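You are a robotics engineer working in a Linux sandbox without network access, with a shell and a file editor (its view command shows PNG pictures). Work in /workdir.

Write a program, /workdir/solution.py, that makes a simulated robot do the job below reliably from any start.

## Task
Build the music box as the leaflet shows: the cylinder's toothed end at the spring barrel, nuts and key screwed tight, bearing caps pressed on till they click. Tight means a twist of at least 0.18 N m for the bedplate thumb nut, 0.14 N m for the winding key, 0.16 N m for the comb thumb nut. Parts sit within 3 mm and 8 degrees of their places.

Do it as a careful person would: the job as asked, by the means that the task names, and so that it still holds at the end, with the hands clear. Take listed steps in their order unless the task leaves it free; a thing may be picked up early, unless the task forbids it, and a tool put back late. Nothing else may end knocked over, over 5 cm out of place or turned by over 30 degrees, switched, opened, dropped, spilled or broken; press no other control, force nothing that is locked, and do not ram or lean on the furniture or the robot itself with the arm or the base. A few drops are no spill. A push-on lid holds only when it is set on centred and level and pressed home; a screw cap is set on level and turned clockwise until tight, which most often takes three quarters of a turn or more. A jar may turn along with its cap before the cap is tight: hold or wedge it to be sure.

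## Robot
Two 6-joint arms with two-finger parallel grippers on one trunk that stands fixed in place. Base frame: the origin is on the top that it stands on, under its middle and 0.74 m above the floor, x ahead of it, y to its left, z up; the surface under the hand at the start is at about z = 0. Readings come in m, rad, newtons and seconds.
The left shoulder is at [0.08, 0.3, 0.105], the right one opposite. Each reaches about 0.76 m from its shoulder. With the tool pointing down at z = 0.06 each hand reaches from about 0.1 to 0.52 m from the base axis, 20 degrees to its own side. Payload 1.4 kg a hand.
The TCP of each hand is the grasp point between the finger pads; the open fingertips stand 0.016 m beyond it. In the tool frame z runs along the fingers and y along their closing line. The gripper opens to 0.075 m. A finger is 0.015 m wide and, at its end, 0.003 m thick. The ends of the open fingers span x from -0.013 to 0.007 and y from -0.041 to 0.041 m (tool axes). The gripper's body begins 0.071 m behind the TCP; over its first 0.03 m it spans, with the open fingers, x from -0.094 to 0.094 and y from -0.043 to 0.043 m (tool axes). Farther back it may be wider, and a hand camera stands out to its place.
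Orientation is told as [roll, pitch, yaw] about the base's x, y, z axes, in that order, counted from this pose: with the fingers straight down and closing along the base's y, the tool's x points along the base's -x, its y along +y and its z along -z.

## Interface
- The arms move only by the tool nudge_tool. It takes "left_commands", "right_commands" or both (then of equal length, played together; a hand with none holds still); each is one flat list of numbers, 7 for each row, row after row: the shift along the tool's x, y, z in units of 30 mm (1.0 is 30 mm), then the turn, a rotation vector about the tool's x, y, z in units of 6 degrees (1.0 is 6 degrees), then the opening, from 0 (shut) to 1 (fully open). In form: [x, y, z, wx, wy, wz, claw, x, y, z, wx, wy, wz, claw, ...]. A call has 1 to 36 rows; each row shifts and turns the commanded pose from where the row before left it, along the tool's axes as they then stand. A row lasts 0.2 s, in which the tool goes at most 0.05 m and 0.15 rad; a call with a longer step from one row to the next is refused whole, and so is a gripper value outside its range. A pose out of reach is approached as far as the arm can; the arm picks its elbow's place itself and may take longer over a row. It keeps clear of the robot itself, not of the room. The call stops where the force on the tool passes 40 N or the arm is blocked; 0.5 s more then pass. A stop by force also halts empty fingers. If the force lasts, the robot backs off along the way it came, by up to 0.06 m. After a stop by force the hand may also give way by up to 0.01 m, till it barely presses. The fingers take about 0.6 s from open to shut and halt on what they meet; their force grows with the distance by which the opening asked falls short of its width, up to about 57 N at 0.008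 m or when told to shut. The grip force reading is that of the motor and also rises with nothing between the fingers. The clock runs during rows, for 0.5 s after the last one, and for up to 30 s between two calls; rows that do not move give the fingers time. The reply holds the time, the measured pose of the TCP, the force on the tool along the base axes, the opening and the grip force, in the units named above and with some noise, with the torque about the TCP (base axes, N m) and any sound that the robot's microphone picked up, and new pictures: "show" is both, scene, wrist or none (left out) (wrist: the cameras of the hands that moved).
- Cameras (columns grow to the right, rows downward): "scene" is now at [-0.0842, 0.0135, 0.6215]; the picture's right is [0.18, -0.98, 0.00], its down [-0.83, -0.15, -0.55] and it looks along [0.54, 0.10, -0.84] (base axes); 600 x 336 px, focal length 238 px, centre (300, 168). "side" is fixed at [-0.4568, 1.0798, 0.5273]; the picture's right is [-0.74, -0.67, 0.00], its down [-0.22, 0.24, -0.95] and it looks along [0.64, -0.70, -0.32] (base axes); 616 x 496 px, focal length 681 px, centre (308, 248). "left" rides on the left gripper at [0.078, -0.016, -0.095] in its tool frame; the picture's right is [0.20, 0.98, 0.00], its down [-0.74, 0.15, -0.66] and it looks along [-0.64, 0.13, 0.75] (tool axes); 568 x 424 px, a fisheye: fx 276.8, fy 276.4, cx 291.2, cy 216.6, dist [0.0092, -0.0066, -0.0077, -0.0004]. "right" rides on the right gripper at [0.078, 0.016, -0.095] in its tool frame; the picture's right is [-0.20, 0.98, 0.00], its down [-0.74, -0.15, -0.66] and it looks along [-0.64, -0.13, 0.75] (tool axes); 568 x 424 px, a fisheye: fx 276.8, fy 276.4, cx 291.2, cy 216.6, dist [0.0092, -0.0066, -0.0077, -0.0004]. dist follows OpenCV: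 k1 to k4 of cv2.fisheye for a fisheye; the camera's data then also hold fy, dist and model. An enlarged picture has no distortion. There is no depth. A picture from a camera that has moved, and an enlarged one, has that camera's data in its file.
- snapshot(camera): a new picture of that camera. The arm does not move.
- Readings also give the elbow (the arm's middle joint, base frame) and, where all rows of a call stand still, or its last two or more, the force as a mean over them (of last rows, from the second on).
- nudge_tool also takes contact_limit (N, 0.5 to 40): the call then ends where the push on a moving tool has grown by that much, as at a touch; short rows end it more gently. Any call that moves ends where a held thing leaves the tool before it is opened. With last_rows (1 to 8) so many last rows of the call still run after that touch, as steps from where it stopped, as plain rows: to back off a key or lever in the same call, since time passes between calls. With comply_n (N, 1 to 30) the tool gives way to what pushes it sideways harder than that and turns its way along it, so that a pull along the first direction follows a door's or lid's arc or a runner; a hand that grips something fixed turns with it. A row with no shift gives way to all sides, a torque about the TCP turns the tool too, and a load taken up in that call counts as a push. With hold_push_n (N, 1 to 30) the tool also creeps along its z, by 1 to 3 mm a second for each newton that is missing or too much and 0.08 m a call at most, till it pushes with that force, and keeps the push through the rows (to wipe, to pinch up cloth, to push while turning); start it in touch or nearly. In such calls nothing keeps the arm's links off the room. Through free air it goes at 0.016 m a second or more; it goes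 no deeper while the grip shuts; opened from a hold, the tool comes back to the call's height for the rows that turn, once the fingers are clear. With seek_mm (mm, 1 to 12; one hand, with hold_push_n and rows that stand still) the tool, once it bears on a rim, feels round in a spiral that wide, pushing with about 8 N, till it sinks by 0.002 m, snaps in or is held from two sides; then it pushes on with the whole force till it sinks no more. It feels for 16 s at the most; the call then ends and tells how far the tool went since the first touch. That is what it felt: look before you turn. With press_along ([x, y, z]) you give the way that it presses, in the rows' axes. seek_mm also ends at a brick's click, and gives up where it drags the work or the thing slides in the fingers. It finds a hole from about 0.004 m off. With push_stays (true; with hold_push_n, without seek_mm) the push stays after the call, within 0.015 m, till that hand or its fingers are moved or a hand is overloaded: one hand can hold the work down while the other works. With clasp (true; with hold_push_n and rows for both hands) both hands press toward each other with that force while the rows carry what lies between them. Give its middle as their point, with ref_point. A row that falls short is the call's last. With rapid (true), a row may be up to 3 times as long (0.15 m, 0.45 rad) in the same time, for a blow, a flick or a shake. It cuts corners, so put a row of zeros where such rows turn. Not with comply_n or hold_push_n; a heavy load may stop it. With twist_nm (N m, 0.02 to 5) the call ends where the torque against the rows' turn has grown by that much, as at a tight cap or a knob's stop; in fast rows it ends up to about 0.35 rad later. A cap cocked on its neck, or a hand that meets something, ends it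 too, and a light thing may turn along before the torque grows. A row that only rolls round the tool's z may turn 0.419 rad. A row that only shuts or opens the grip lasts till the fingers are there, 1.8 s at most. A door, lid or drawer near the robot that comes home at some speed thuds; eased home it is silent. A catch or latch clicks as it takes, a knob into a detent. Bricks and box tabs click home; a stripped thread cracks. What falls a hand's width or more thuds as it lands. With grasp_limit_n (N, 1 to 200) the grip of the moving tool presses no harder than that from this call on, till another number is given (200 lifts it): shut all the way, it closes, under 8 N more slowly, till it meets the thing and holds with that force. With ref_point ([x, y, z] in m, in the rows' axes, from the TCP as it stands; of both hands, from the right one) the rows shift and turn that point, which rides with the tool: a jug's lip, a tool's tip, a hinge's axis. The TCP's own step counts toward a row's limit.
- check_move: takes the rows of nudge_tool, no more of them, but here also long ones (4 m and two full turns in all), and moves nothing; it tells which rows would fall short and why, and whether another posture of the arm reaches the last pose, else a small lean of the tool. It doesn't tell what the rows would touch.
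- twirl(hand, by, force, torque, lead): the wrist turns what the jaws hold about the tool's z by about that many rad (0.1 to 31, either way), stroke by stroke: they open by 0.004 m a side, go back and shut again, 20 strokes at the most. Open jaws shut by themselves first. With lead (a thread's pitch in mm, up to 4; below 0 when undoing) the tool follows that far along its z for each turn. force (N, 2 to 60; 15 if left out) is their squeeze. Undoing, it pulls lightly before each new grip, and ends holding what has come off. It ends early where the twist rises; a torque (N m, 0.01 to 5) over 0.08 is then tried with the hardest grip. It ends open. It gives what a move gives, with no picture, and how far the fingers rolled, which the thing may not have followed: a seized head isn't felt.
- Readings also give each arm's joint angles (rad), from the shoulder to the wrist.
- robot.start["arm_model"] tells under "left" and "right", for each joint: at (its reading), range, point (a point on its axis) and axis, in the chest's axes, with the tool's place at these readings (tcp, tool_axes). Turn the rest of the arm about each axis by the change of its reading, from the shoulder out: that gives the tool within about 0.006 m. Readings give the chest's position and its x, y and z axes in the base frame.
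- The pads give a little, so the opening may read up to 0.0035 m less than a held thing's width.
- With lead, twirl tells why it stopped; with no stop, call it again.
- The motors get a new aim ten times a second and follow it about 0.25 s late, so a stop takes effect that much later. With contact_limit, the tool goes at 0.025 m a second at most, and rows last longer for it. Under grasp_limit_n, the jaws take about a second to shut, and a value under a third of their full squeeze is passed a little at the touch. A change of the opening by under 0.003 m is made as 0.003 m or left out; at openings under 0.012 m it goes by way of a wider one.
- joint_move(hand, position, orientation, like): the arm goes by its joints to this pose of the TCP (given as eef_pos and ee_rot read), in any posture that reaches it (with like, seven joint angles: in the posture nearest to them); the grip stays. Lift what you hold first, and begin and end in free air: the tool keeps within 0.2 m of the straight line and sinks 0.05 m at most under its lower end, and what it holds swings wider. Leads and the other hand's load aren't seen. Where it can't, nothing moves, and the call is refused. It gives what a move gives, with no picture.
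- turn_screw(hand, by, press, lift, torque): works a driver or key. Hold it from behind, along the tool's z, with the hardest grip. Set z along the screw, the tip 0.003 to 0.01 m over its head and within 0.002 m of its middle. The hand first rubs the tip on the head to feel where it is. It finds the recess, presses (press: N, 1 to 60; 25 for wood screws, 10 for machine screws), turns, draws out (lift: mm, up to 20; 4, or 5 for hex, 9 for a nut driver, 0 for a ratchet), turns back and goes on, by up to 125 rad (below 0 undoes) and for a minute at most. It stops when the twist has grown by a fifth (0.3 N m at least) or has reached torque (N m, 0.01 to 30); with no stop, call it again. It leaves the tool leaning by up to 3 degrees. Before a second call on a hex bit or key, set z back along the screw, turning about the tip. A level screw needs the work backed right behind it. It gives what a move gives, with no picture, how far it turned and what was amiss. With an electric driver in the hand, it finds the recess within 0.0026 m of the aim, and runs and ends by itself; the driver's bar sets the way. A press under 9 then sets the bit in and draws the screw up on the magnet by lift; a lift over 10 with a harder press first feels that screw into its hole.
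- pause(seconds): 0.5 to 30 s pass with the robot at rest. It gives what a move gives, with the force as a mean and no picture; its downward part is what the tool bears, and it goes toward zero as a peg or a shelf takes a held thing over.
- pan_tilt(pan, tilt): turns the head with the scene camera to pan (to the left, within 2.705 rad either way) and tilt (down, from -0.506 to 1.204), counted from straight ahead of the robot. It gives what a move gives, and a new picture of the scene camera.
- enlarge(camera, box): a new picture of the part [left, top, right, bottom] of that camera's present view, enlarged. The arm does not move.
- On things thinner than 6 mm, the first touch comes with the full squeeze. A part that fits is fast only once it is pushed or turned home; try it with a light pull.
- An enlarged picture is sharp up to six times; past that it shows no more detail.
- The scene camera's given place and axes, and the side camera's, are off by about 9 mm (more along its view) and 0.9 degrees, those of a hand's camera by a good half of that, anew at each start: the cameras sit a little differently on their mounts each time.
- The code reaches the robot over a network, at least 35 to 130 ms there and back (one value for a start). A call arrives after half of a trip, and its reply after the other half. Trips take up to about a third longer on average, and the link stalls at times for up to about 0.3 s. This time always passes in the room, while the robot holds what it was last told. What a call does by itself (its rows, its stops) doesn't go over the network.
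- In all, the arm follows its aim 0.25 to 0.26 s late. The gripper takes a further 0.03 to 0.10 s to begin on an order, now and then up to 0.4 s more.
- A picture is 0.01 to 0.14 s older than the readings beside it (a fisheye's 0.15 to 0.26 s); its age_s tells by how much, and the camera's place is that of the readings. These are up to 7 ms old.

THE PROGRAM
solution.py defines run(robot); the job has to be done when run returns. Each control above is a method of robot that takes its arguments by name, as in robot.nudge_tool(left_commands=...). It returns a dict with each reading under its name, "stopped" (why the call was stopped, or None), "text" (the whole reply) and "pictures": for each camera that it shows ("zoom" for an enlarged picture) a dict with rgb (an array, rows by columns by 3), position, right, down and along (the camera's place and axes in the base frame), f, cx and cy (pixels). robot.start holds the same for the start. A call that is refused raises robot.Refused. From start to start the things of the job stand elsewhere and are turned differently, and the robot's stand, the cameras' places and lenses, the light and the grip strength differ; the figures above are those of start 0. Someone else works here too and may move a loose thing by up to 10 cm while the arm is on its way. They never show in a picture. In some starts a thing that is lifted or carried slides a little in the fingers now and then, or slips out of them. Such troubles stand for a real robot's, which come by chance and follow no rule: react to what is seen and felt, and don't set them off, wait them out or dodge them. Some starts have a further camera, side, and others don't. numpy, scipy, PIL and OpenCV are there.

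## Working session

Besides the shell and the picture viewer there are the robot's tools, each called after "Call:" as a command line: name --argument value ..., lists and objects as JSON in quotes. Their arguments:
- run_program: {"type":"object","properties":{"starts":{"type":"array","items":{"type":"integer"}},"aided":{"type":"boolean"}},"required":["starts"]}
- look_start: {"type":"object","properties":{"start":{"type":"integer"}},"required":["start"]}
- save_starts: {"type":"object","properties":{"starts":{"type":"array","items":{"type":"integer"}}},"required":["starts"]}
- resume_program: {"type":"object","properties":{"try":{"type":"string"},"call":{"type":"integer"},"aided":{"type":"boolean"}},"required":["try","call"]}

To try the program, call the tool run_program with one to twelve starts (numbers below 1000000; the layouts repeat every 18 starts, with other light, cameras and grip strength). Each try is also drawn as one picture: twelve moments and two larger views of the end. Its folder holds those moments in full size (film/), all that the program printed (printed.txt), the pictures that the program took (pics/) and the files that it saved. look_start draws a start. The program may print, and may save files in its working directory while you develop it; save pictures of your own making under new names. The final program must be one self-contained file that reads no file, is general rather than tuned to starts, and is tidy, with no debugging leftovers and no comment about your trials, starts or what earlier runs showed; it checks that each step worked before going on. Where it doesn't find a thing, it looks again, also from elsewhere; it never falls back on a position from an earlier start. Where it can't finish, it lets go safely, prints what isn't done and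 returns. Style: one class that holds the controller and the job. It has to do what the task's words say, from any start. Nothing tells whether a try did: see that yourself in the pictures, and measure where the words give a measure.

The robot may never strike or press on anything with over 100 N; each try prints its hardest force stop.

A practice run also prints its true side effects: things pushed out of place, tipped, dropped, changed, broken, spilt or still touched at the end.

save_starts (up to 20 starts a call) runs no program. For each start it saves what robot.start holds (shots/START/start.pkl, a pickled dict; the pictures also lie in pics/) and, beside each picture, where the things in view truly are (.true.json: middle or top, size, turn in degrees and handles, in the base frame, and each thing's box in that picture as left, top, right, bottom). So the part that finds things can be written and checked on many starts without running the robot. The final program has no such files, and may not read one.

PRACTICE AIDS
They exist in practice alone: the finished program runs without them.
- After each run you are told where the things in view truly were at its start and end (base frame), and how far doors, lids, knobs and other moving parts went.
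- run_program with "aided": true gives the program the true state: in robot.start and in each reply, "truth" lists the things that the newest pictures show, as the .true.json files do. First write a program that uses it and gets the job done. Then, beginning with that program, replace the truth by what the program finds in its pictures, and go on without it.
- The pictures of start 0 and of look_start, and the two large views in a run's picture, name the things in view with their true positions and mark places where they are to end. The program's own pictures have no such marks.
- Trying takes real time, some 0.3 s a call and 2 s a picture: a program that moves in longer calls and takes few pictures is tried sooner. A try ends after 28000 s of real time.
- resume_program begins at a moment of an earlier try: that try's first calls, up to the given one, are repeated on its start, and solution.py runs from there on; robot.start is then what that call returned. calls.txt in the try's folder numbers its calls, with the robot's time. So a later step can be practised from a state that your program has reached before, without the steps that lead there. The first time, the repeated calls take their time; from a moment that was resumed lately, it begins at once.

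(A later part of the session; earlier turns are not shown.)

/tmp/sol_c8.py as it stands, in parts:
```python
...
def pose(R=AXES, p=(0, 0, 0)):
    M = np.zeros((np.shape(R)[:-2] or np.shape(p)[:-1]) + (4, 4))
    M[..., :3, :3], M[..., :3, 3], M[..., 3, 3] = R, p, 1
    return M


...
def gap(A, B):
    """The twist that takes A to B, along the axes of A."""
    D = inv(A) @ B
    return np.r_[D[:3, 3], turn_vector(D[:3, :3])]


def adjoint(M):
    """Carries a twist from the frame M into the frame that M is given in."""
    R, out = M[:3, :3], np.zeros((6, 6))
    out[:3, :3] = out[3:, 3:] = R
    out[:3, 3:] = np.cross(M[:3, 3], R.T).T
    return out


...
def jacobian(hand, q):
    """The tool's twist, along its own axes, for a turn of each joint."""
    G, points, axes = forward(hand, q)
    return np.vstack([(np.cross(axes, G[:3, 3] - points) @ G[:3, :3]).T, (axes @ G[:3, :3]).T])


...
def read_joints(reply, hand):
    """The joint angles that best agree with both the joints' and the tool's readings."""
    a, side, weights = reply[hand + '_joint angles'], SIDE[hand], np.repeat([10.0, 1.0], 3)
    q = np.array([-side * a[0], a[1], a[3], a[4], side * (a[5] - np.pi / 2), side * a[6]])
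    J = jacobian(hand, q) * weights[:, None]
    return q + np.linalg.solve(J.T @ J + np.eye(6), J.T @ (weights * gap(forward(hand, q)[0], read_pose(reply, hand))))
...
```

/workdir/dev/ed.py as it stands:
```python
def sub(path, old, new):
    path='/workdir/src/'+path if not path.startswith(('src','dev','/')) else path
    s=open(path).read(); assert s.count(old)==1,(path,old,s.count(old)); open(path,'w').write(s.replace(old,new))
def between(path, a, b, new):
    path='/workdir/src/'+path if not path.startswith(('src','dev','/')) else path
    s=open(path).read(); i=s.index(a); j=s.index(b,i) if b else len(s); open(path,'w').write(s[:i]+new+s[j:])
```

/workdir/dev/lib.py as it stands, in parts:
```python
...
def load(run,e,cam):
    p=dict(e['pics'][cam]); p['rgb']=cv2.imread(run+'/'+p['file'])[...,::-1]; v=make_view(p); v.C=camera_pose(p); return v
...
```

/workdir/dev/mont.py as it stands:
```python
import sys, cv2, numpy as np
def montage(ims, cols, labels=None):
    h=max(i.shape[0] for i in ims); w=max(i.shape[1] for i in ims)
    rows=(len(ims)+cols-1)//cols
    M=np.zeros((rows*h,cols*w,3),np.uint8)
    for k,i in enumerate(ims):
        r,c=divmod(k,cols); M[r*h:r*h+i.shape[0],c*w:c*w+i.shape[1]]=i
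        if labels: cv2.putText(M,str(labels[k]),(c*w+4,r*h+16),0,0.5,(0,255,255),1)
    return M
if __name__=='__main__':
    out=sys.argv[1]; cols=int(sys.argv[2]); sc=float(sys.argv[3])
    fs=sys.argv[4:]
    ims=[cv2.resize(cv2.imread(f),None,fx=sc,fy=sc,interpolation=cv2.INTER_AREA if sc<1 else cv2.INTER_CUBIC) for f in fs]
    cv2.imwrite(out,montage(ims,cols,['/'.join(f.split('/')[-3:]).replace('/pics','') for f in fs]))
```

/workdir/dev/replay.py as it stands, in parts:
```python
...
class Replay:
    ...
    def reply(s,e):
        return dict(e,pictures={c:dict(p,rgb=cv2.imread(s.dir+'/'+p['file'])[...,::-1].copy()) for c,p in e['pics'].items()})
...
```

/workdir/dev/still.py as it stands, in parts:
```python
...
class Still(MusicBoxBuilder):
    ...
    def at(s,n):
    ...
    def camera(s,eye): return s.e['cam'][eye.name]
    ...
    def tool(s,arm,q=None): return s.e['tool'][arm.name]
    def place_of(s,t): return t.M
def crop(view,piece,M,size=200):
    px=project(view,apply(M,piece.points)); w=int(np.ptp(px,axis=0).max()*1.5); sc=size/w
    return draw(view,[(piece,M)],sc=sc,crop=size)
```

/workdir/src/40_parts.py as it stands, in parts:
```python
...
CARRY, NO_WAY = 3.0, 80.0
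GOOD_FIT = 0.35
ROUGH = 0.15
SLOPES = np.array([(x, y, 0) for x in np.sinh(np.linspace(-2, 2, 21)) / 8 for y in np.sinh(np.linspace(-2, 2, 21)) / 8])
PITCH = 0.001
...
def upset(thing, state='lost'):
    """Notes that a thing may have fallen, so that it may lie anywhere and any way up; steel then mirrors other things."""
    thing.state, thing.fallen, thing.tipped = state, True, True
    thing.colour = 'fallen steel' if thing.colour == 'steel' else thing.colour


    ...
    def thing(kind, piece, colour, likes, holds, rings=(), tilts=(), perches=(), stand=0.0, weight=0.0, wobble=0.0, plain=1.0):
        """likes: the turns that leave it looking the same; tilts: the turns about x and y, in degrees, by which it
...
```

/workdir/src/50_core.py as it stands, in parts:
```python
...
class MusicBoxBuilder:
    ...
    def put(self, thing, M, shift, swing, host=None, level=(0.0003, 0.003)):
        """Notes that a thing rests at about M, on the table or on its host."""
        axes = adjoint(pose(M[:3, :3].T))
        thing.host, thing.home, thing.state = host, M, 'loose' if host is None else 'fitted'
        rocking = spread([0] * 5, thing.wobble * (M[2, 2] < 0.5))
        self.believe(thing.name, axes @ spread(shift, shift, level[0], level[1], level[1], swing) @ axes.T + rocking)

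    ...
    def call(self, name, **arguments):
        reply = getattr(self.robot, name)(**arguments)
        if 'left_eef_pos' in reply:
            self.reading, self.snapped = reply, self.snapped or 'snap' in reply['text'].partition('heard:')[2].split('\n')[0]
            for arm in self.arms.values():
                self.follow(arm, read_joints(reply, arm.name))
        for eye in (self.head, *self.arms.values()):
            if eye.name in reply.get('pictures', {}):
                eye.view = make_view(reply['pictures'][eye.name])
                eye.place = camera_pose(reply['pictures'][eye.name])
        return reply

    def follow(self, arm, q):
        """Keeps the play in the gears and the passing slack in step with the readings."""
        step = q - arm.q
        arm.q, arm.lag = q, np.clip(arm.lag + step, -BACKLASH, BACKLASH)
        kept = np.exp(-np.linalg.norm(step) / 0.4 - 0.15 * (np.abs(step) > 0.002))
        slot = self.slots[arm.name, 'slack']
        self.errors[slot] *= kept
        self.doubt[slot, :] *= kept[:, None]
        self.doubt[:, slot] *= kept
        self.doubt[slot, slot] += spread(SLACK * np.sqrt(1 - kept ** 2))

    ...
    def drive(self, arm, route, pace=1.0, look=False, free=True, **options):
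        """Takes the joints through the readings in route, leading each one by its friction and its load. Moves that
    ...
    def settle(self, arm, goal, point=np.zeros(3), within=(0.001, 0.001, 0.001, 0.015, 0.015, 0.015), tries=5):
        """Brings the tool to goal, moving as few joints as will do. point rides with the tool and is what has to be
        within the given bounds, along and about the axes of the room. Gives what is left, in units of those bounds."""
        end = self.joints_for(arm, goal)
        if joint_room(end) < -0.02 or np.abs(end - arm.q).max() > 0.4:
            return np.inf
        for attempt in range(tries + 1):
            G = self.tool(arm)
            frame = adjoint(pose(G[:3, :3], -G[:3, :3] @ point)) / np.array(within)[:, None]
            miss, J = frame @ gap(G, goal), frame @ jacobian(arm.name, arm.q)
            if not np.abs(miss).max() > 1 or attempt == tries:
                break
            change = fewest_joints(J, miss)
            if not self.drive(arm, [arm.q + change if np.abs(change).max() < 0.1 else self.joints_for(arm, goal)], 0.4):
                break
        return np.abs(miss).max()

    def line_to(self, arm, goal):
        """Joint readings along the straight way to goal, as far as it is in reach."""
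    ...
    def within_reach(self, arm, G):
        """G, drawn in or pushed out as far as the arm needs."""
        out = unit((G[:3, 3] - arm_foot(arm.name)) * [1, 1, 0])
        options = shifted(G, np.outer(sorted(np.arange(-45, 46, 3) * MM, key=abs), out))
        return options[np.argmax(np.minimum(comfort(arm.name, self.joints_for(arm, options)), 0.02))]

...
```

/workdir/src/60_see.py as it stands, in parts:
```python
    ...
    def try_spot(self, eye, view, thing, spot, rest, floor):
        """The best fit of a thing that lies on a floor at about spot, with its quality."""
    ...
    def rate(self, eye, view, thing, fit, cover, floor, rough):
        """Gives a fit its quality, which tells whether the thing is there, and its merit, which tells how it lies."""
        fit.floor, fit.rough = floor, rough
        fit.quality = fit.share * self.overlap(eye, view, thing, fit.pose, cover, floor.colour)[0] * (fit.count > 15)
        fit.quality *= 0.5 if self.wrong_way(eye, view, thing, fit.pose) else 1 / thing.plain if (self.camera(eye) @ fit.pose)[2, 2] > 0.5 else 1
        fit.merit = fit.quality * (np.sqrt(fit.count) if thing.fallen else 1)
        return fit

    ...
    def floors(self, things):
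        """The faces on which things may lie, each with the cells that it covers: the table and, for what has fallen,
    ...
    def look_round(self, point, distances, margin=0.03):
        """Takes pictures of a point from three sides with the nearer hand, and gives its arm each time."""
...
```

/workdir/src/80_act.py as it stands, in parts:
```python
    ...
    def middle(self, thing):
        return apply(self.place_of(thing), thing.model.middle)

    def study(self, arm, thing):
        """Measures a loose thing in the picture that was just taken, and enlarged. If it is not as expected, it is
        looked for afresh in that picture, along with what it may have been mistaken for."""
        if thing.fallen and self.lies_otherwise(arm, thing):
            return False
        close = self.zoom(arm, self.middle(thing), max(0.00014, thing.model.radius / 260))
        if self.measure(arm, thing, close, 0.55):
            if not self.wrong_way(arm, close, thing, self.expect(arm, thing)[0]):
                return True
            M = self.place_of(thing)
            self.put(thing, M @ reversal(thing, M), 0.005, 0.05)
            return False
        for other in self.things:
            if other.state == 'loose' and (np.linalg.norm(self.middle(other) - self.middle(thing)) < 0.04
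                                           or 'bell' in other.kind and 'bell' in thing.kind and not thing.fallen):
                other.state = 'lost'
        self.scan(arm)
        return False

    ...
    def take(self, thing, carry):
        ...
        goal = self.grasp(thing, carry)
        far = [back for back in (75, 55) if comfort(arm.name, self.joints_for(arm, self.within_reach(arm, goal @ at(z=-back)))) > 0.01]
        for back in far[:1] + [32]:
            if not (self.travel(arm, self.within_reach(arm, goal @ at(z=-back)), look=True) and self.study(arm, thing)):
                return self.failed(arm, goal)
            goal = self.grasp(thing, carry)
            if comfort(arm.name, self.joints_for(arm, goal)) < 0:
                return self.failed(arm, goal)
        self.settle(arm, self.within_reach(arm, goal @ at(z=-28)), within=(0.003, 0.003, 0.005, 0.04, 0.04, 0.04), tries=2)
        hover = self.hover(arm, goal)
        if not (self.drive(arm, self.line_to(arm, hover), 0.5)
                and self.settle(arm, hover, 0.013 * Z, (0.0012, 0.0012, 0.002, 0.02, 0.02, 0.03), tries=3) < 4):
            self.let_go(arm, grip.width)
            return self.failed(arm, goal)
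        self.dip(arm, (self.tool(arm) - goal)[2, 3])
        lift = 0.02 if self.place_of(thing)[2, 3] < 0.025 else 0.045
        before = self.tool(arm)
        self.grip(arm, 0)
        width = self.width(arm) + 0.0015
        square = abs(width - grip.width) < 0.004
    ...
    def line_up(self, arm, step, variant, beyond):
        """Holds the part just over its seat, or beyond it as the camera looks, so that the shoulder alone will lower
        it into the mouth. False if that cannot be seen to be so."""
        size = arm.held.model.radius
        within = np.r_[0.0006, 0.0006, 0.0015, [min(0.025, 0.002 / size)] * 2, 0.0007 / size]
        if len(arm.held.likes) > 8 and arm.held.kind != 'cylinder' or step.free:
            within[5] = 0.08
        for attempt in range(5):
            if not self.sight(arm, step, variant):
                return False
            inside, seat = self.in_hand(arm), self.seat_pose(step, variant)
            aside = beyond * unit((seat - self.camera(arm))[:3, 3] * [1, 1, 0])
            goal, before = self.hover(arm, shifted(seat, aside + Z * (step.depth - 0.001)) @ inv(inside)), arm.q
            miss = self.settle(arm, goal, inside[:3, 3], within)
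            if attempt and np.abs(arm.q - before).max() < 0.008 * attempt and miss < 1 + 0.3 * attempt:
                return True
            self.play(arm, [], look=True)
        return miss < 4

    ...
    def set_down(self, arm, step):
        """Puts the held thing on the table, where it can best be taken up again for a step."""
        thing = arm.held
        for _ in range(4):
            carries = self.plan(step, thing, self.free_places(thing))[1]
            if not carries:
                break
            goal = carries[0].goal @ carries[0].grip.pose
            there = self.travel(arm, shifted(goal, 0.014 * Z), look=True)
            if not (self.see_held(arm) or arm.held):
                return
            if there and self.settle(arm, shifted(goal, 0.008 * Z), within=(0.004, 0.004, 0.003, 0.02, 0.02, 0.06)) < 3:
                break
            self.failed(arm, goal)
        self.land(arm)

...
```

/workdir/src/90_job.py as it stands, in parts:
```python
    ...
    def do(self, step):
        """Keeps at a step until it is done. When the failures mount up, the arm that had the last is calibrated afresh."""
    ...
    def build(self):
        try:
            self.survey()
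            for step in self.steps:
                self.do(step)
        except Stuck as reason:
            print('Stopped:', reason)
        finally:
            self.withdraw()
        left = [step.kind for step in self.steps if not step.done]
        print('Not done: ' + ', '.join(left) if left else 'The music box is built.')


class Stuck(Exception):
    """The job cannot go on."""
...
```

```bash
cd /workdir/dev && python3 - <<'E'
from ed import *
sub('50_core.py', """            return np.inf
        for attempt in range(tries + 1):
            G = self.tool(arm)
            frame = adjoint(pose(G[:3, :3], -G[:3, :3] @ point)) / np.array(within)[:, None]
            miss, J = frame @ gap(G, goal), frame @ jacobian(arm.name, arm.q)
            if not np.abs(miss).max() > 1 or attempt == tries:
                break
""", """            return np.inf
        left = np.inf
        for attempt in range(tries + 1):
            G = self.tool(arm)
            frame = adjoint(pose(G[:3, :3], -G[:3, :3] @ point)) / np.array(within)[:, None]
            miss, J = frame @ gap(G, goal), frame @ jacobian(arm.name, arm.q)
            before, left = left, np.abs(miss).max()
            if not 1 < left < max(BLOCKED, 0.7 * before) or attempt == tries:
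                break
""")
sub('50_core.py', """                break
        return np.abs(miss).max()
""", """                break
        return left
""")
sub('40_parts.py', "GOOD_FIT = 0.35\n", "GOOD_FIT = 0.35\nBLOCKED = 12\n")
sub('80_act.py', """            if attempt and np.abs(arm.q - before).max() < 0.008 * attempt and miss < 1 + 0.3 * attempt:
                return True
""", """            if miss > BLOCKED:
                return False
            if attempt and np.abs(arm.q - before).max() < 0.008 * attempt and miss < 1 + 0.3 * attempt:
                return True
""")
sub('80_act.py', """        self.settle(arm, self.within_reach(arm, goal @ at(z=-28)), within=(0.003, 0.003, 0.005, 0.04, 0.04, 0.04), tries=2)
        hover = self.hover(arm, goal)
        if not (self.drive(arm, self.line_to(arm, hover), 0.5)
""", """        hover, before = self.hover(arm, goal), self.within_reach(arm, goal @ at(z=-28))
        if not (self.settle(arm, before, within=(0.003, 0.003, 0.005, 0.04, 0.04, 0.04), tries=2) < 4
                and self.drive(arm, self.line_to(arm, hover), 0.5)
""")
sub('50_core.py', """            self.reading, self.snapped = reply, self.snapped or 'snap' in reply['text'].partition('heard:')[2].split('\\n')[0]
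            for arm in self.arms.values():
                self.follow(arm, read_joints(reply, arm.name))
""", """            self.reading = reply
            for arm in self.arms.values():
                self.follow(arm, read_joints(reply, arm.name))
            self.listen(reply['text'].partition('heard:')[2].split('\\n')[0])
""")
sub('50_core.py', """    def follow(self, arm, q):
""", """    def listen(self, sounds):
        \"\"\"A snap is a cap going home. A pop is one being knocked loose again, the one that is nearest to a hand.\"\"\"
        self.snapped |= 'snap' in sounds
        pressed = [step for step in self.steps if step.click and step.done]
        if 'pop' in sounds and pressed:
            hands = np.array([self.tool(arm)[:3, 3] for arm in self.arms.values()])
            step = min(pressed, key=lambda step: np.linalg.norm(hands - self.middle(step.thing), axis=1).min())
            self.put(step.thing, self.place_of(step.thing), 0.002, 0.05, level=(0.002, 0.05))
            step.done = False

    def follow(self, arm, q):
""")
sub('90_job.py', """        if not carries:
            raise Stuck('no hand can bring the ' + step.kind + ' to its place')
""", """        if not carries:
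            upset(step.thing, 'loose')
            for arm in self.look_round(self.middle(step.thing), (0.17, 0.22), 0.02):
                if not self.study(arm, step.thing):
                    break
            return False
""")
sub('90_job.py', """            for step in self.steps:
                self.do(step)
""", """            while not all(step.done for step in self.steps):
                self.do(next(step for step in self.steps if not step.done))
""")
E
cd /workdir; cat dev/g4.py dev/g2.py dev/still.py; sed -n 1,12p src/20_shapes.py
```

```text
"""g4.py RUN:n .. : every rest's fit on a close look"""
exec(open('/workdir/dev/still.py').read())
C={(r[-3:],n):(r,name) for r,n,name in pickle.load(open('/tmp/close.pkl','rb'))}; S={}; ims=[]
for a in sys.argv[1:]:
    for n in map(int,a[4:].split(',')):
        r,name=C[a[:3],n]; s=S.get(r) or S.setdefault(r,Still(r)); eye,v=s.at(n); th=s.things[name[1]]; upset(th,'loose'); spot=s.middle(th); fl=[f for f in s.floors([th]) if f.height<spot[2]][-1]; o=[]
        for rest in th.rests:
            f=s.try_spot(eye,v,th,spot,rest,fl); M=s.camera(eye)@f.pose; o.append('q%.2f s%.2f n%d t%.0f z%.1f u%.1f'%(f.quality,f.share,f.count,np.degrees(np.arccos(M[2,2])),apply(M,th.model.points)[:,2].min()*1e3-fl.height*1e3,f.surprise)); ims.append(crop(v,th.model,f.pose,150))
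        print(a[:3],n,' | '.join(o))
cv2.imwrite('/workdir/dev/m1.png',montage(ims,int(os.environ.get('C',8))))
"""g2.py seed N..: fake runs with everything tipped"""
exec(open('/workdir/dev/fake.py').read().split("if __name__=='__main__':\n    A=")[0])
seed=int(sys.argv[1])
for n in map(int,sys.argv[2:]):
    t0=time.time(); s=fake(n); g=np.random.default_rng(seed*100+n); how={}
    for t in s.things[2:]:
        if len(t.rests)>1:
            k=g.integers(1,len(t.rests)); m=s.middle(t); upset(t); M=pose(turn(Z*g.uniform(0,7)))@t.rests[k]
            s.put(t,shifted(M,(m-apply(M,t.model.middle))*[1,1,0]),0.002,0.02); how[t.name]=k
    oldland=s.land
    def land(arm):
        th=arm.held; oldland(arm); up=s.place_of(th)[2,2]
    o=job(s,True); print(n,'%.0fs'%(time.time()-t0),'; '.join('%s(%s)'%(x,how.get(st.thing.name,'')) for x,st in zip(o,s.steps) if len(st.thing.rests)>1),flush=True)
"""exec'd helper: Still(run).at(n) -> (eye, view) with the builder frozen as logged at call n"""
exec(open('/workdir/dev/replay.py').read())
import io
class Unp(pickle.Unpickler): pass
class Still(MusicBoxBuilder):
    def __init__(s,run):
        s.dir=sorted(glob.glob('/workdir/runs/%s*'%run))[0]; s.log={e['n']:e for e in pickle.load(open(s.dir+'/log.pkl','rb'))}
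        super().__init__(Record(start=pickle.load(open(s.dir+'/start.pkl','rb'))))
        st=pickle.load(open(max(glob.glob(s.dir+'/state_*.pkl'),key=os.path.getmtime),'rb'))
        s.table_colour,s.table_map,s.leaflet=st['table_colour'],st['table_map'],st['leaflet']
    def pic(s,e,c): p=dict(e['pics'][c]); p['rgb']=cv2.imread(s.dir+'/'+p['file'])[...,::-1].copy(); return make_view(p)
    def at(s,n):
        e=s.e=s.log[n]; c=list(e['pics'])[0]; name=e['kw']['camera'] if c=='zoom' else c
        s.reading=s.log[max(j for j in s.log if j<=n and 'left_eef_pos' in s.log[j])]
        for a in s.arms.values(): a.q=read_joints(s.reading,a.name)
        for t in s.things:
            t.state,t.M=e['things'].get(t.name,('lost',None))
        eye=s.head if name=='scene' else s.arms[name]
        k=max(j for j in s.log if j<=n and name in s.log[j]['pics']); eye.view=s.pic(s.log[k],name)
        return eye,s.pic(e,c)
    def camera(s,eye): return s.e['cam'][eye.name]
    def mount(s,arm): return s.e['mount'][arm.name]
    def tool(s,arm,q=None): return s.e['tool'][arm.name]
    def place_of(s,t): return t.M
def crop(view,piece,M,size=200):
    px=project(view,apply(M,piece.points)); w=int(np.ptp(px,axis=0).max()*1.5); sc=size/w
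    return draw(view,[(piece,M)],sc=sc,crop=size)
# ---------------------------------------------------------------------------------------------------- shapes
# A shape has convex solids, as rows of planes, and samples along its edges. A sample holds its place, its direction,
# the normals of its two faces, the radius of its rounding, its weights as an outline and as a crease, and how much
# brightness counts beside colour. A sample on a turned surface has no faces: it holds its place on the axis, the axis,
# the slope of the surface and the radius, and finds its own place for each view.


def shape(edges=(), solids=()):
    return Record(edges=np.vstack([np.zeros((0, 16)), *edges]), solids=list(solids))


def join(*pieces):
```

```bash
cd /workdir/dev && python3 - <<'E'
from ed import *
sub('80_act.py', """        for other in self.things:
            if other.state == 'loose' and (np.linalg""", """        for other in self.things[1:]:
            if other.state == 'loose' and (np.linalg""")
E
cd /workdir; python3 dev/build.py x_full; ls /tmp/close.pkl; python3 -W ignore dev/g3.py cap governor > /tmp/g3.txt 2>&1; tail -5 /tmp/g3.txt | cut -c1-600; python3 -W ignore dev/g4.py 399:502,540 402:645,701,913 404:344
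```

```text
/tmp/close.pkl
88
399 502 q0.80 s0.88 n73 t0 z0.7 u1.7 | q0.65 s0.76 n76 t90 z-1.9 u1.0 | q0.30 s0.47 n78 t90 z-0.1 u1.4 | q0.84 s0.91 n130 t179 z0.4 u0.9
399 540 q0.80 s0.88 n73 t0 z2.0 u0.7 | q0.51 s0.62 n131 t90 z0.3 u0.2 | q0.30 s0.47 n79 t90 z-0.2 u0.8 | q0.75 s0.82 n130 t179 z2.2 u0.8
402 645 q0.65 s0.78 n74 t0 z0.2 u0.3 | q0.61 s0.75 n79 t87 z2.3 u1.7 | q0.26 s0.48 n86 t93 z-2.4 u2.7 | q0.71 s0.86 n130 t179 z-0.1 u1.3
402 701 q0.76 s0.86 n74 t1 z-1.0 u1.3 | q0.42 s0.57 n141 t84 z-4.5 u3.7 | q0.40 s0.49 n134 t86 z-1.3 u2.3 | q0.77 s0.85 n130 t178 z-1.7 u1.0
402 913 q0.66 s0.72 n94 t3 z0.0 u2.2 | q0.39 s0.51 n141 t87 z-3.7 u2.3 | q0.44 s0.54 n94 t90 z-2.3 u2.1 | q0.44 s0.50 n130 t179 z-6.2 u2.4
404 344 q0.76 s0.85 n68 t1 z0.8 u1.7 | q0.68 s0.76 n76 t89 z-1.0 u1.2 | q0.33 s0.61 n92 t91 z-0.6 u1.1 | q0.41 s0.48 n130 t179 z0.4 u0.8
```

View /workdir/dev/m1.png

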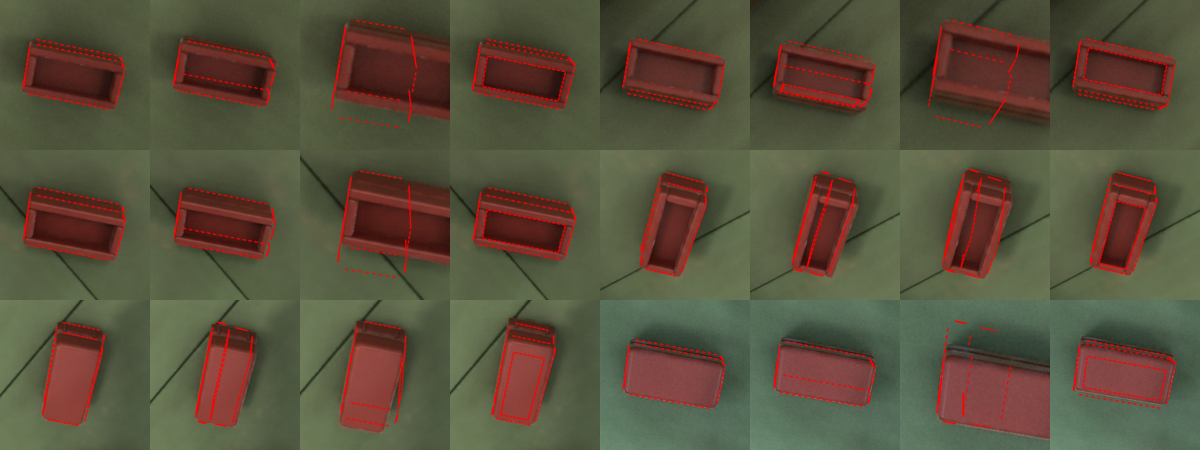

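```bash
cd /workdir; cat /tmp/g3.txt | cut -c1-300 | tail; python3 - <<'E'
import pickle
C=pickle.load(open('/tmp/close.pkl','rb'))
print([(r[-3:],n) for r,n,name in C if name[0]=='governor'])
E
grep -n "governor" runs/045_start405/trace.txt | sed -n '3,60p' | cut -c1-150 | grep -v "   try" | head -40
```

```text
88
[('397', 827), ('397', 830), ('397', 846), ('397', 849), ('397', 852), ('397', 868), ('397', 871), ('397', 874), ('397', 1017), ('397', 1020), ('397', 1023), ('399', 982), ('399', 985), ('399', 1004), ('399', 1007), ('399', 1010), ('399', 1026), ('399', 1029), ('399', 1032), ('405', 863), ('405', 866), ('405', 923), ('405', 931), ('405', 934), ('405', 952), ('405', 955), ('405', 958), ('411', 503), ('411', 506), ('411', 521), ('411', 526), ('411', 529), ('411', 544), ('411', 549), ('411', 552)]
748:[834] CHECKPOINT before 9 governor clock 1221.0 real 2029
749:[834] ADVANCE governor clock 1221
750:[834] plan governor#4 [ 45. -42.   2.] 0.0s right lean 10 -> [ 0.4  -0.12  0.03];
751:[838]   see r governor#4 0.88 n172 s1.9 [-0.8 -2.4 -0.9 -3.4 -7.1 -3.4]
752:[840]   see r governor#4 0.90 n183 s1.5 [-0.2  0.3  1.  -8.3  2.1  1.5]
755:[849]   see r governor#4 0.93 n100 s1.4 [-0.3 -0.3  1.8  7.2  6.2 -0.8]
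757:[851] DROP governor#4 [ 39.3  -20.14  10.95]
759:[853] ADVANCE governor clock 1257
761:[861]   see r governor#4 0.77 n88 s1.1 [ 0.1 -0.  -0.1 -2.3 -9.3 -0. ]
762:[861] FOUND right governor#4 0.44 [ 45.01 -21.9    1.1 ] up [0. 1. 0.]
763:[861] plan governor#4 [ 45. -22.   1.] 0.8s right lean 38 -> [ 0.4  -0.12  0.03];
765:[864]   see r governor#4 0.70 n183 s0.8 [-0.3  1.  -0.3  3.5 -3.3 -8.3]
768:[867]   see r governor#4 0.62 n152 s1.4 [  0.8  -0.3   0.7   5.5  -6.5 -11.4]
771:[874]   see r governor#4 0.50 n84 s0.3 [-0.  -0.1  0.4 -1.2  0.8 -0.9]
775:[877]   see r governor#4 0.50 n84 s2.5 [  0.    0.6   0.4 -11.8   0.5   1.3]
779:[884]   MISS right governor#4 share 0.45 n 42
780:[884]   MISS right governor#4 share 0.50 n 42
781:[884]   see r governor#4 0.51 n84 s3.5 [   0.9  -25.3  -11.6 -147.    -2.8   -1.1]
785:[891]   MISS right governor#4 share 0.40 n 40
786:[891]   MISS right governor#4 share 0.38 n 42
787:[891]   see r governor#4 0.59 n76 s2.3 [-0.2 -8.8 14.4 -8.5  2.6 11.7]
792:[898]   MISS right governor#4 share 0.18 n 39
793:[898]   MISS right governor#4 share 0.64 n 39
794:[898]   see r governor#4 0.55 n76 s1.5 [ -0.3  -9.    3.  -67.    4.1  15.4]
798:[905]   MISS right governor#4 share 0.21 n 38
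799:[905]   MISS right governor#4 share 0.61 n 36
800:[905]   see r governor#4 0.62 n78 s1.7 [ 0.5 10.3 -7.3 44.7  1.7 -0.3]
804:[911] ADVANCE governor clock 1326
805:[913]   MISS right governor#4 share 0.47 n 40
806:[913]   MISS right governor#4 share 0.44 n 39
807:[913]   see r governor#4 0.54 n84 s2.2 [  0.7   0.9 -16.6 -12.   -0.1  -3.4]
808:[913] set down governor#4
809:[916]   MISS right governor#4 share 0.26 n 42
810:[916]   MISS right governor#4 share 0.26 n 42
811:[916]   MISS right governor#4 share 0.26 n 42
814:[924]   MISS right governor#4 share 0.00 n 81
817:[929]   see r governor#4 0.93 n88 s0.7 [ 0.1 -0.  -0.2 -6.6  4.8 -0. ]
818:[929] FOUND right governor#4 0.69 [ 27.45 -15.49   1.1 ] up [0. 1. 0.]
819:[929] plan governor#4 [ 27. -15.   1.] 1.4s right lean 38 -> [ 0.24 -0.13  0.  ]; right lean 20 -> [ 0.4  -0.12  0.03];
821:[932]   see r governor#4 0.84 n183 s0.8 [-0.3  1.   0.3 -4.1 -2.5  3.1]
```

```bash
cd /workdir; C=6 python3 -W ignore dev/g4.py 405:863,866,931,934 397:827,830 399:982 411:503,506; grep -n "def governor_shape" -A12 src/35_models.py
```

```text
405 863 q0.14 s0.34 n79 t1 z-0.3 u0.9 | q0.39 s0.70 n91 t90 z-0.1 u1.1
405 866 q0.36 s0.64 n72 t3 z0.1 u1.3 | q0.54 s0.74 n55 t90 z-0.0 u2.5
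405 931 q0.17 s0.42 n89 t2 z-1.2 u1.4 | q0.62 s0.92 n91 t91 z0.2 u1.1
405 934 q0.09 s0.43 n78 t1 z-1.1 u0.8 | q0.62 s0.91 n74 t90 z0.6 u1.2
397 827 q0.48 s0.57 n91 t3 z-5.9 u3.1 | q0.67 s0.84 n74 t90 z-0.2 u0.6
397 830 q0.34 s0.47 n89 t2 z2.6 u1.5 | q0.65 s0.88 n72 t90 z-0.4 u0.4
399 982 q0.37 s0.48 n91 t2 z2.8 u1.5 | q0.68 s0.87 n85 t90 z-1.4 u1.1
411 503 q0.39 s0.58 n89 t1 z-2.1 u1.1 | q0.64 s0.95 n79 t91 z-0.5 u1.2
411 506 q0.32 s0.58 n89 t2 z-6.4 u3.0 | q0.52 s0.93 n76 t91 z-0.4 u0.8
66:def governor_shape(half=11.0, top=30.0, pin=2.0, pin_top=47.3, edge=1.2):
67-    return join(box((-half, -half, 0), (half, half, top), (12, 12, 12), edge, crease=0.3, foot=0.5),
68-                rod(pin, top, pin_top - pin, 8), rim(pin, pin_top, 10, 0.9 * pin, crease=0))
69-
70-
71-def barrel_shape(radius=22.03, top=24.0, hole=4.03, bevel=0.6, mouth=0.6, foot=0.4):
72-    return join(lathe((0, 0), (radius - foot, 0, 0.4, 0), (radius, foot, 0.4, 0), (radius, top - bevel, 1, 0.4),
73-                      (radius - bevel, top, 1, 0.4), (hole + mouth, top, 1, 0.4), (hole, top - mouth, 1, 1), (hole, 0)),
74-                rod(radius, foot, top - bevel, 6))
75-
76-
77-def fan_shape(hub=6.5, top=14.0, hole=2.35, span=20.0, thick=1.0, tall=7.0, level=7.0, bevel=0.6, mouth=0.6, edge=0.3):
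78-    blade = box((hub - 1, -thick, level - tall), (span, thick, level + tall), (10, 0, 8), edge)
```

View /workdir/dev/m1.png

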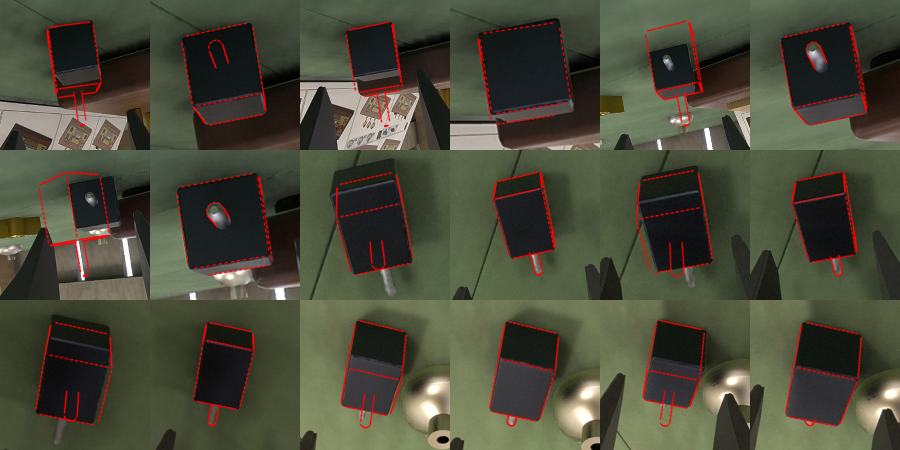

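```bash
cd /workdir; cat > dev/g6.py <<'E'
exec(open('/workdir/dev/still.py').read())
s=Still('045_start405')
R=s.rate
def rate(eye,view,thing,fit,*a):
    f=R(eye,view,thing,fit,*a); M=s.camera(eye)@f.pose
    print('   axis',M[:3,2].round(2),'q %.2f share %.2f n %d merit %.2f'%(f.quality,f.share,f.count,f.merit)); return f
s.rate=rate
for n in (861,863,866,931):
    eye,v=s.at(n); th=s.things[4]; upset(th,'loose'); spot=s.middle(th); fl=s.floors([th])[0]; print(n)
    s.try_spot(eye,v,th,spot,th.rests[1],fl)
E
python3 -W ignore dev/g6.py; sed -n 1,148p src/30_vision.py
```

```text
861
   axis [-0. -1.  0.] q 0.00 share 0.00 n 0 merit 0.00
   axis [ 0.19 -0.98  0.  ] q 0.00 share 0.00 n 0 merit 0.00
   axis [ 0.37 -0.93  0.  ] q 0.00 share 0.00 n 0 merit 0.00
   axis [ 0.  1. -0.] q 0.00 share 0.00 n 0 merit 0.00
863
   axis [ 0.34  0.94 -0.  ] q 0.49 share 0.87 n 57 merit 3.68
   axis [-0.35 -0.94  0.  ] q 0.39 share 0.70 n 91 merit 3.70
   axis [-0.86  0.5  -0.  ] q 0.01 share 0.10 n 88 merit 0.07
   axis [-0.34 -0.94 -0.  ] q 0.37 share 0.66 n 90 merit 3.50
866
   axis [ 0.5   0.87 -0.  ] q 0.54 share 0.74 n 55 merit 4.01
   axis [-0.96  0.27  0.01] q 0.34 share 0.67 n 72 merit 2.89
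   axis [0.35 0.94 0.01] q 0.65 share 0.89 n 33 merit 3.75
   axis [-0.44 -0.9  -0.01] q 0.46 share 0.62 n 66 merit 3.71
931
   axis [-0.89  0.45 -0.01] q 0.62 share 0.92 n 91 merit 5.95
   axis [-0.89  0.45 -0.01] q 0.62 share 0.92 n 91 merit 5.95
   axis [ 0.89 -0.45  0.01] q 0.59 share 0.87 n 56 merit 4.41
   axis [ 0.89 -0.46  0.02] q 0.55 share 0.82 n 70 merit 4.67
# ---------------------------------------------------------------------------------------------------- pictures


def camera_pose(picture):
    U, _, V = np.linalg.svd(np.c_[picture['right'], picture['down'], picture['along']])
    return pose(U @ V, picture['position'])


def make_view(picture):
    lab = cv2.cvtColor(np.asarray(picture['rgb'], np.float32) / 255, cv2.COLOR_RGB2Lab)
    return Record(rgb=picture['rgb'], lab=cv2.GaussianBlur(lab * np.float32([1, 1.5, 1]), (0, 0), 0.8),
                  focus=np.array([picture['f'], picture.get('fy', picture['f'])]),
                  centre=np.array([picture['cx'], picture['cy']]), size=np.array(lab.shape[1::-1]),
                  bend=picture['dist'] if picture.get('model') == 'fisheye' else None, slopes={},
                  tones=None, likeness={})


def fisheye_gain(view, angle):
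    return np.polyval([*view.bend[::-1], 1.0], angle * angle)


def project(view, points):
    """Pixels of points that are given in the camera's frame."""
    if view.bend is None:
        return view.centre + view.focus * points[..., :2] / np.maximum(points[..., 2:], 1e-6)
    radius = np.linalg.norm(points[..., :2], axis=-1, keepdims=True) + 1e-12
    angle = np.arctan2(radius, points[..., 2:])
    return view.centre + view.focus * points[..., :2] * angle * fisheye_gain(view, angle) / radius


def rays(view, pixels):
    flat = (pixels - view.centre) / view.focus
    radius = np.linalg.norm(flat, axis=-1, keepdims=True) + 1e-12
    angle = np.arctan(radius) if view.bend is None else radius
    for _ in range(0 if view.bend is None else 6):
        angle = radius / fisheye_gain(view, angle)
    return np.concatenate([flat / radius * np.sin(angle), np.cos(angle)], -1)


def in_picture(view, points, border=5):
    pixels = project(view, points)
    inside = (pixels > border).all(-1) & (pixels < view.size - border).all(-1) & (points[..., 2] > 0.02)
    return inside if view.bend is None else inside & (np.linalg.norm(pixels - view.centre, axis=-1) < 275 - border)


def visible_edges(piece, M, view, cover=()):
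    """The samples that show of a shape at M; M and the covering solids are given in the camera's frame."""
    eye = inv(M)[:3, 3]
    points, along, normal, weight = outline_of(piece, eye)
    keep = np.flatnonzero((weight > 0) & in_picture(view, apply(M, points)))
    keep = keep[~hidden(piece.solids, points[keep], eye, -0.0003)]
    keep = keep[~hidden(cover, apply(M, points[keep]), np.zeros(3), 0.001)]
    seen = apply(M, points[keep])
    pixels = project(view, seen)
    rate = np.stack([(project(view, seen + M[:3, k] * 1e-5) - pixels) * 1e5 for k in range(3)], -1)
    across = unit(np.einsum('nij,nj->ni', rate, along[keep]))[:, ::-1] * [-1, 1]
    gain = np.einsum('ni,nij->nj', across, rate)
    sign = np.where((gain * normal[keep]).sum(1) < 0, -1, 1)[:, None]
    return Record(index=keep, points=points[keep], pixels=pixels, across=across * sign, gain=gain * sign,
                  weight=weight[keep], luma=piece.edges[keep, 15])


def pick_colours(image, pixels):
    flat = (pixels.reshape(len(pixels), -1, 2) - 0.5).clip(-1e4, 1e4).astype(np.float32)
    values = cv2.remap(image, flat, None, cv2.INTER_LINEAR, borderMode=cv2.BORDER_REPLICATE)
    return values.reshape(pixels.shape[:-1] + image.shape[2:])


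def match_edges(view, edges, reach, likely=0.0, leeway=1e3):
    """How far across each sample the picture has an edge, within reach pixels, and how clear that edge is.
    Edges count for less the more they lie beyond leeway from the likely offset."""
    steps = np.arange(-reach - 2, reach + 3)
    along = edges.across[:, ::-1] * [1, -1]
    strips = pick_colours(view.lab, edges.pixels[:, None, None] + edges.across[:, None, None] * steps[:, None]
                          + along[:, None, None] * np.array([-1.5, 0, 1.5])[:, None, None])
    strips[..., 0] *= edges.luma[:, None, None]
    mean = strips.mean(1)
    slope = np.linalg.norm(mean[:, 2:] - mean[:, :-2], axis=-1) / 2
    grain = np.linalg.norm(strips[:, 2, 2:-2] - strips[:, 0, 2:-2], axis=-1) / 3
    middle = slope[:, 1:-1]
    peaks = (middle >= slope[:, :-2]) & (middle > slope[:, 2:]) & (middle > 1.5 * grain) & (middle > 0.7)
    clear = peaks * middle / (middle + 4) * np.exp(-0.5 * ((steps[2:-2, None] - likely) / leeway).T ** 4)
    best, row = (clear * np.exp(-0.5 * (steps[2:-2] / (0.9 * reach)) ** 2)).argmax(1), np.arange(len(clear))
    before, peak, after = slope[row, best], slope[row, best + 1], slope[row, best + 2]
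    fine = np.clip(0.5 * (before - after) / np.minimum(before - 2 * peak + after, -1e-6), -0.5, 0.5)
    return steps[2:-2][best] + fine, clear[row, best]


def pixel_doubt(edges, doubt):
    """How each sample moves across the picture for a twist of the shape, and how far it may be off."""
    J = np.c_[edges.gain, np.cross(edges.points, edges.gain)]
    return J, np.sqrt(np.einsum('ni,ij,nj->n', J, doubt, J))


def fit_pose(piece, views, expected, doubt, cover=(), start=None, reaches=(10, 6, 4, 3, 2, 2)):
    """Fits a shape's pose in the camera's frame to its edges in the views, of which the last is the finest;
    doubt is the covariance of expected."""
    M, prior = expected if start is None else start, np.linalg.inv(doubt)
    for widest in reaches:
        found, away, step = [], gap(expected, M), np.zeros(6)
        for view in views:
            edges, reach = visible_edges(piece, M, view, cover), widest if view is views[-1] else 2
            if len(edges.weight):
                J, sigma = pixel_doubt(edges, doubt)
                found.append(np.c_[J, *match_edges(view, edges, reach, -J @ away, 3 * sigma + 1), edges.weight, reach + 0 * sigma])
        if not found:
            return Record(pose=M, share=0.0, count=0.0, surprise=0.0)
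        J, (offset, clear, weight, reach) = np.vstack(found)[:, :6], np.vstack(found)[:, 6:].T
        for scale in (1.0, 0.6, 0.4, 0.3):
            trust = weight * clear / (1 + ((offset - J @ step) / np.maximum(scale * reach, 0.6)) ** 2) ** 2
            trust /= np.maximum(1.0, reach / 3) ** 2
            information = J.T @ (J * trust[:, None])
            step = np.linalg.solve(information + prior, J.T @ (trust * offset) - prior @ away)
        M, left = nudged(M, step), offset - J @ step
    share = (weight * (clear > 0.15) * (np.abs(left) < 1.2)).sum() / weight.sum()
    return Record(pose=M, share=share, count=weight.sum(), surprise=np.sqrt((away + step) @ prior @ (away + step)),
                  information=information, pull=J.T @ (trust * left))


def edge_strengths(view, blur):
    """For eight directions, how much of an edge each pixel is."""
    if blur not in view.slopes:
        soft = cv2.GaussianBlur(view.lab, (0, 0), blur)
        dx, dy = (cv2.Sobel(soft, -1, *order, scale=blur / 8) for order in ((1, 0), (0, 1)))
        xx, xy, yy = (dx * dx).sum(-1), (dx * dy).sum(-1), (dy * dy).sum(-1)
        slopes = np.array([np.sqrt(np.abs(c * c * xx + 2 * c * s * xy + s * s * yy), dtype=np.float32)
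                           for c, s, _ in map(heading, np.arange(8) * np.pi / 8)])
        slopes = np.maximum(slopes - np.roll(slopes, 4, 0), 0)
        view.slopes[blur] = slopes / (slopes + 4)
    return view.slopes[blur]


def slide_search(piece, M, view, reach, cover=(), blur=2.0):
    """Slides the outline over the picture by up to reach pixels; gives the best score and the pose that goes with it."""
    edges = visible_edges(piece, M, view, cover)
    if len(edges.weight) < 4:
        return 0.0, M
    steps = np.arange(-int(reach / blur), int(reach / blur) + 1) * blur
    way = np.round(np.arctan2(edges.across[:, 1], edges.across[:, 0]) * 8 / np.pi).astype(int) % 8
    u, v = ((edges.pixels[:, k, None] + steps).astype(int).clip(0, view.size[k] - 1) for k in (0, 1))
    score = np.einsum('n,nij->ij', edges.weight / edges.weight.sum(),
                      edge_strengths(view, blur)[way[:, None, None], v[:, :, None], u[:, None, :]])
    row, column = np.unravel_index(score.argmax(), score.shape)
    middle = apply(M, edges.points.mean(0))
    aim = rays(view, project(view, middle) + [steps[column], steps[row]])
    return score[row, column], pose(turn(np.cross(unit(middle), aim))) @ M
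```

```bash
cd /workdir; cat dev/g3.py; cat > dev/g7.py <<'E'
"""g7.py: close looks where two merits disagree"""
exec(open('/workdir/dev/still.py').read())
C=pickle.load(open('/tmp/close.pkl','rb')); S={}; ims=[]; out=[]
for r,n,name in C[int(sys.argv[1])::int(sys.argv[2])]:
    s=S.get(r) or S.setdefault(r,Still(r)); eye,v=s.at(n); th=s.things[name[1]]; upset(th,'loose'); spot=s.middle(th); fl=[f for f in s.floors([th]) if f.height<max(spot[2],.001)][-1]
    F=[]; s.rate=lambda *a: (F.append(Still.rate(s,*a)),F[-1])[1]
    for rest in th.rests: s.try_spot(eye,v,th,spot,rest,fl)
    a=max(F,key=lambda f:f.merit); b=max(F,key=lambda f:f.merit*f.share)
    d=np.linalg.norm((a.pose@th.likes-b.pose)[:,:3,:3],axis=(1,2)).min()/np.sqrt(2)
    if d>0.3:
        print(r[-3:],n,name,*['q%.2f s%.2f n%d t%.0f'%(f.quality,f.share,f.count,np.degrees(np.arccos((s.camera(eye)@f.pose)[2,2]))) for f in (a,b)],flush=True)
        ims+=[crop(v,th.model,f.pose,150) for f in (a,b)]
if ims: cv2.imwrite('/workdir/dev/m%d.png'%(1+int(sys.argv[1])),montage(ims,8))
print(len(C))
E
python3 -W ignore dev/g3.py nut bell cap governor fan key > /tmp/g3.txt 2>&1; cat /tmp/g3.txt | tail -2; (python3 -W ignore dev/g7.py 0 2 > /tmp/a0.txt 2>&1 &) ; timeout 550 python3 -W ignore dev/g7.py 1 2; cat /tmp/a0.txt
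```

```text
"""g3.py: list of the close looks at fallen things (lies_otherwise) -> /tmp/close.pkl; g3.py KIND: raw crops"""
exec(open('/workdir/dev/still.py').read())
import re
def cases(prefix='045'):
    out=[]
    for d in sorted(glob.glob('/workdir/runs/%s*'%prefix)):
        log={e['n']:e for e in pickle.load(open(d+'/log.pkl','rb'))}; seen=set()
        for l in open(d+'/trace.txt'):
            m=re.match(r'\[(\d+)\] +try ([\w ]+)#(\d+)',l)
            if m and (m[1],m[3]) not in seen:
                n=int(m[1]); e=log[n]; seen.add((m[1],m[3])); name=(m[2],int(m[3])); p=log.get(n-1)
                if e['name']=='enlarge' and e['kw']['camera']!='scene' and p['name']!='enlarge' and p['things'].get(name,('',))[0]=='loose': out.append((os.path.basename(d),n,name))
    return out
if __name__=='__main__':
    C=cases(); pickle.dump(C,open('/tmp/close.pkl','wb')); ims=[]; S={}
    for r,n,name in C:
        if name[0] not in sys.argv[1:]: continue
        s=S.get(r) or S.setdefault(r,Still(r)); eye,v=s.at(n); th=s.things[name[1]]; c=project(v,apply(inv(s.camera(eye)),s.middle(th)))
        w=int(2.6*th.model.radius*v.focus[0]/apply(inv(s.camera(eye)),s.middle(th))[2]); im=cv2.resize(cv2.getRectSubPix(np.ascontiguousarray(v.rgb[...,::-1]),(w,w),tuple(map(float,c))),(130,130),interpolation=cv2.INTER_AREA)
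        im=np.ascontiguousarray(np.uint8(255*(im[::-1,::-1]/255)**0.7)); cv2.putText(im,'%s:%d'%(r[-3:],n),(2,11),0,0.4,(255,255,255),1); cv2.putText(im,'%.1f'%th.M[2,2],(2,126),0,0.4,(0,255,255),1); ims.append(im)
    print(len(ims)); cv2.imwrite('/workdir/dev/m1.png',montage(ims,12))
124
402 709 ('cap', 10) q0.63 s0.70 n121 t179 q0.72 s0.82 n76 t4
402 803 ('cap', 10) q0.59 s0.71 n119 t179 q0.82 s0.98 n56 t89
405 510 ('cap', 10) q0.62 s0.68 n117 t89 q0.70 s0.82 n73 t0
405 863 ('governor', 4) q0.39 s0.70 n91 t90 q0.49 s0.87 n57 t90
330
399 603 ('cap', 10) q0.63 s0.79 n115 t178 q0.74 s0.92 n66 t1
402 855 ('cap', 10) q0.60 s0.73 n118 t179 q0.83 s0.98 n58 t90
330
```

```bash
cd /workdir; python3 dev/mont.py dev/m3.png 1 1 dev/m1.png dev/m2.png 2>&1 | tail -1
```

```text
(no output)
```

View /workdir/dev/m3.png

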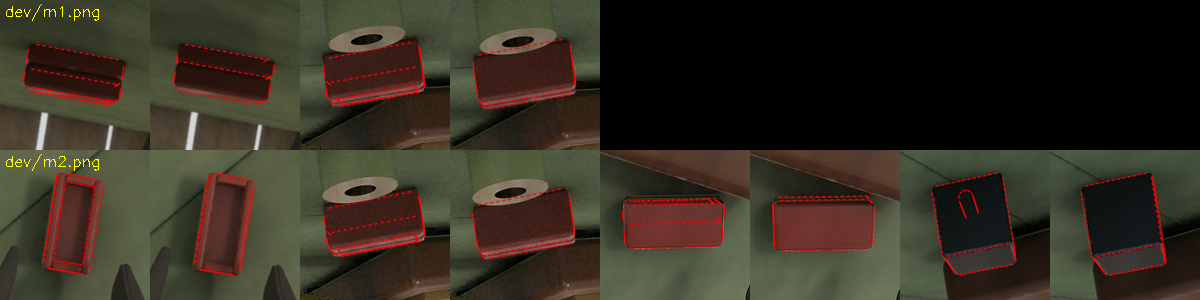

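```bash
cd /workdir/dev && python3 - <<'E'
from ed import *
sub('60_see.py', "(np.sqrt(fit.count) if thing.fallen else 1)", "(np.sqrt(fit.count * fit.share) if thing.fallen else 1)")
E
cd /workdir; python3 dev/build.py x_full
(timeout 560 python3 -W ignore dev/fake.py 0 3 6 9 12 15 > /tmp/f0.txt 2>&1 &); timeout 560 python3 -W ignore dev/t_head.py 038_start108 038_start111 038_start114 2>&1 | cut -c1-250 | tail -20; cut -c1-400 /tmp/f0.txt
```

```text
108 0 13s 16 loose ['LOST cap']
108 1 14s 18 loose ['LOST cap']
111 0 11s 11 loose ['LOST governor', 'LOST barrel', 'LOST key', 'LOST cap', 'LOST bedplate nut', 'LOST cap']
111 1 13s 16 loose ['LOST barrel', 'LOST key', 'LOST cap']
114 0 13s 14 loose ['LOST barrel', 'LOST cap', 'LOST cap']
114 1 15s 15 loose ['LOST barrel', 'LOST cap', 'LOST cap']
0 25s (14) path 87 z 110/169 large bell: r48
```

```bash
sleep 100; cut -c1-400 /tmp/f0.txt
```

```text
0 25s (14) path 87 z 110/169 large bell: r48
3 26s (16) path 97 z 108/203 bedplate: l40
6 25s (13) path 85 z 105/169 
9 19s (13) path 79 z 108/173 
12 25s (14) path 91 z 106/173 key: l0 l41 l10 /3.8
15 21s (13) path 83 z 108/200 bedplate: l40
```

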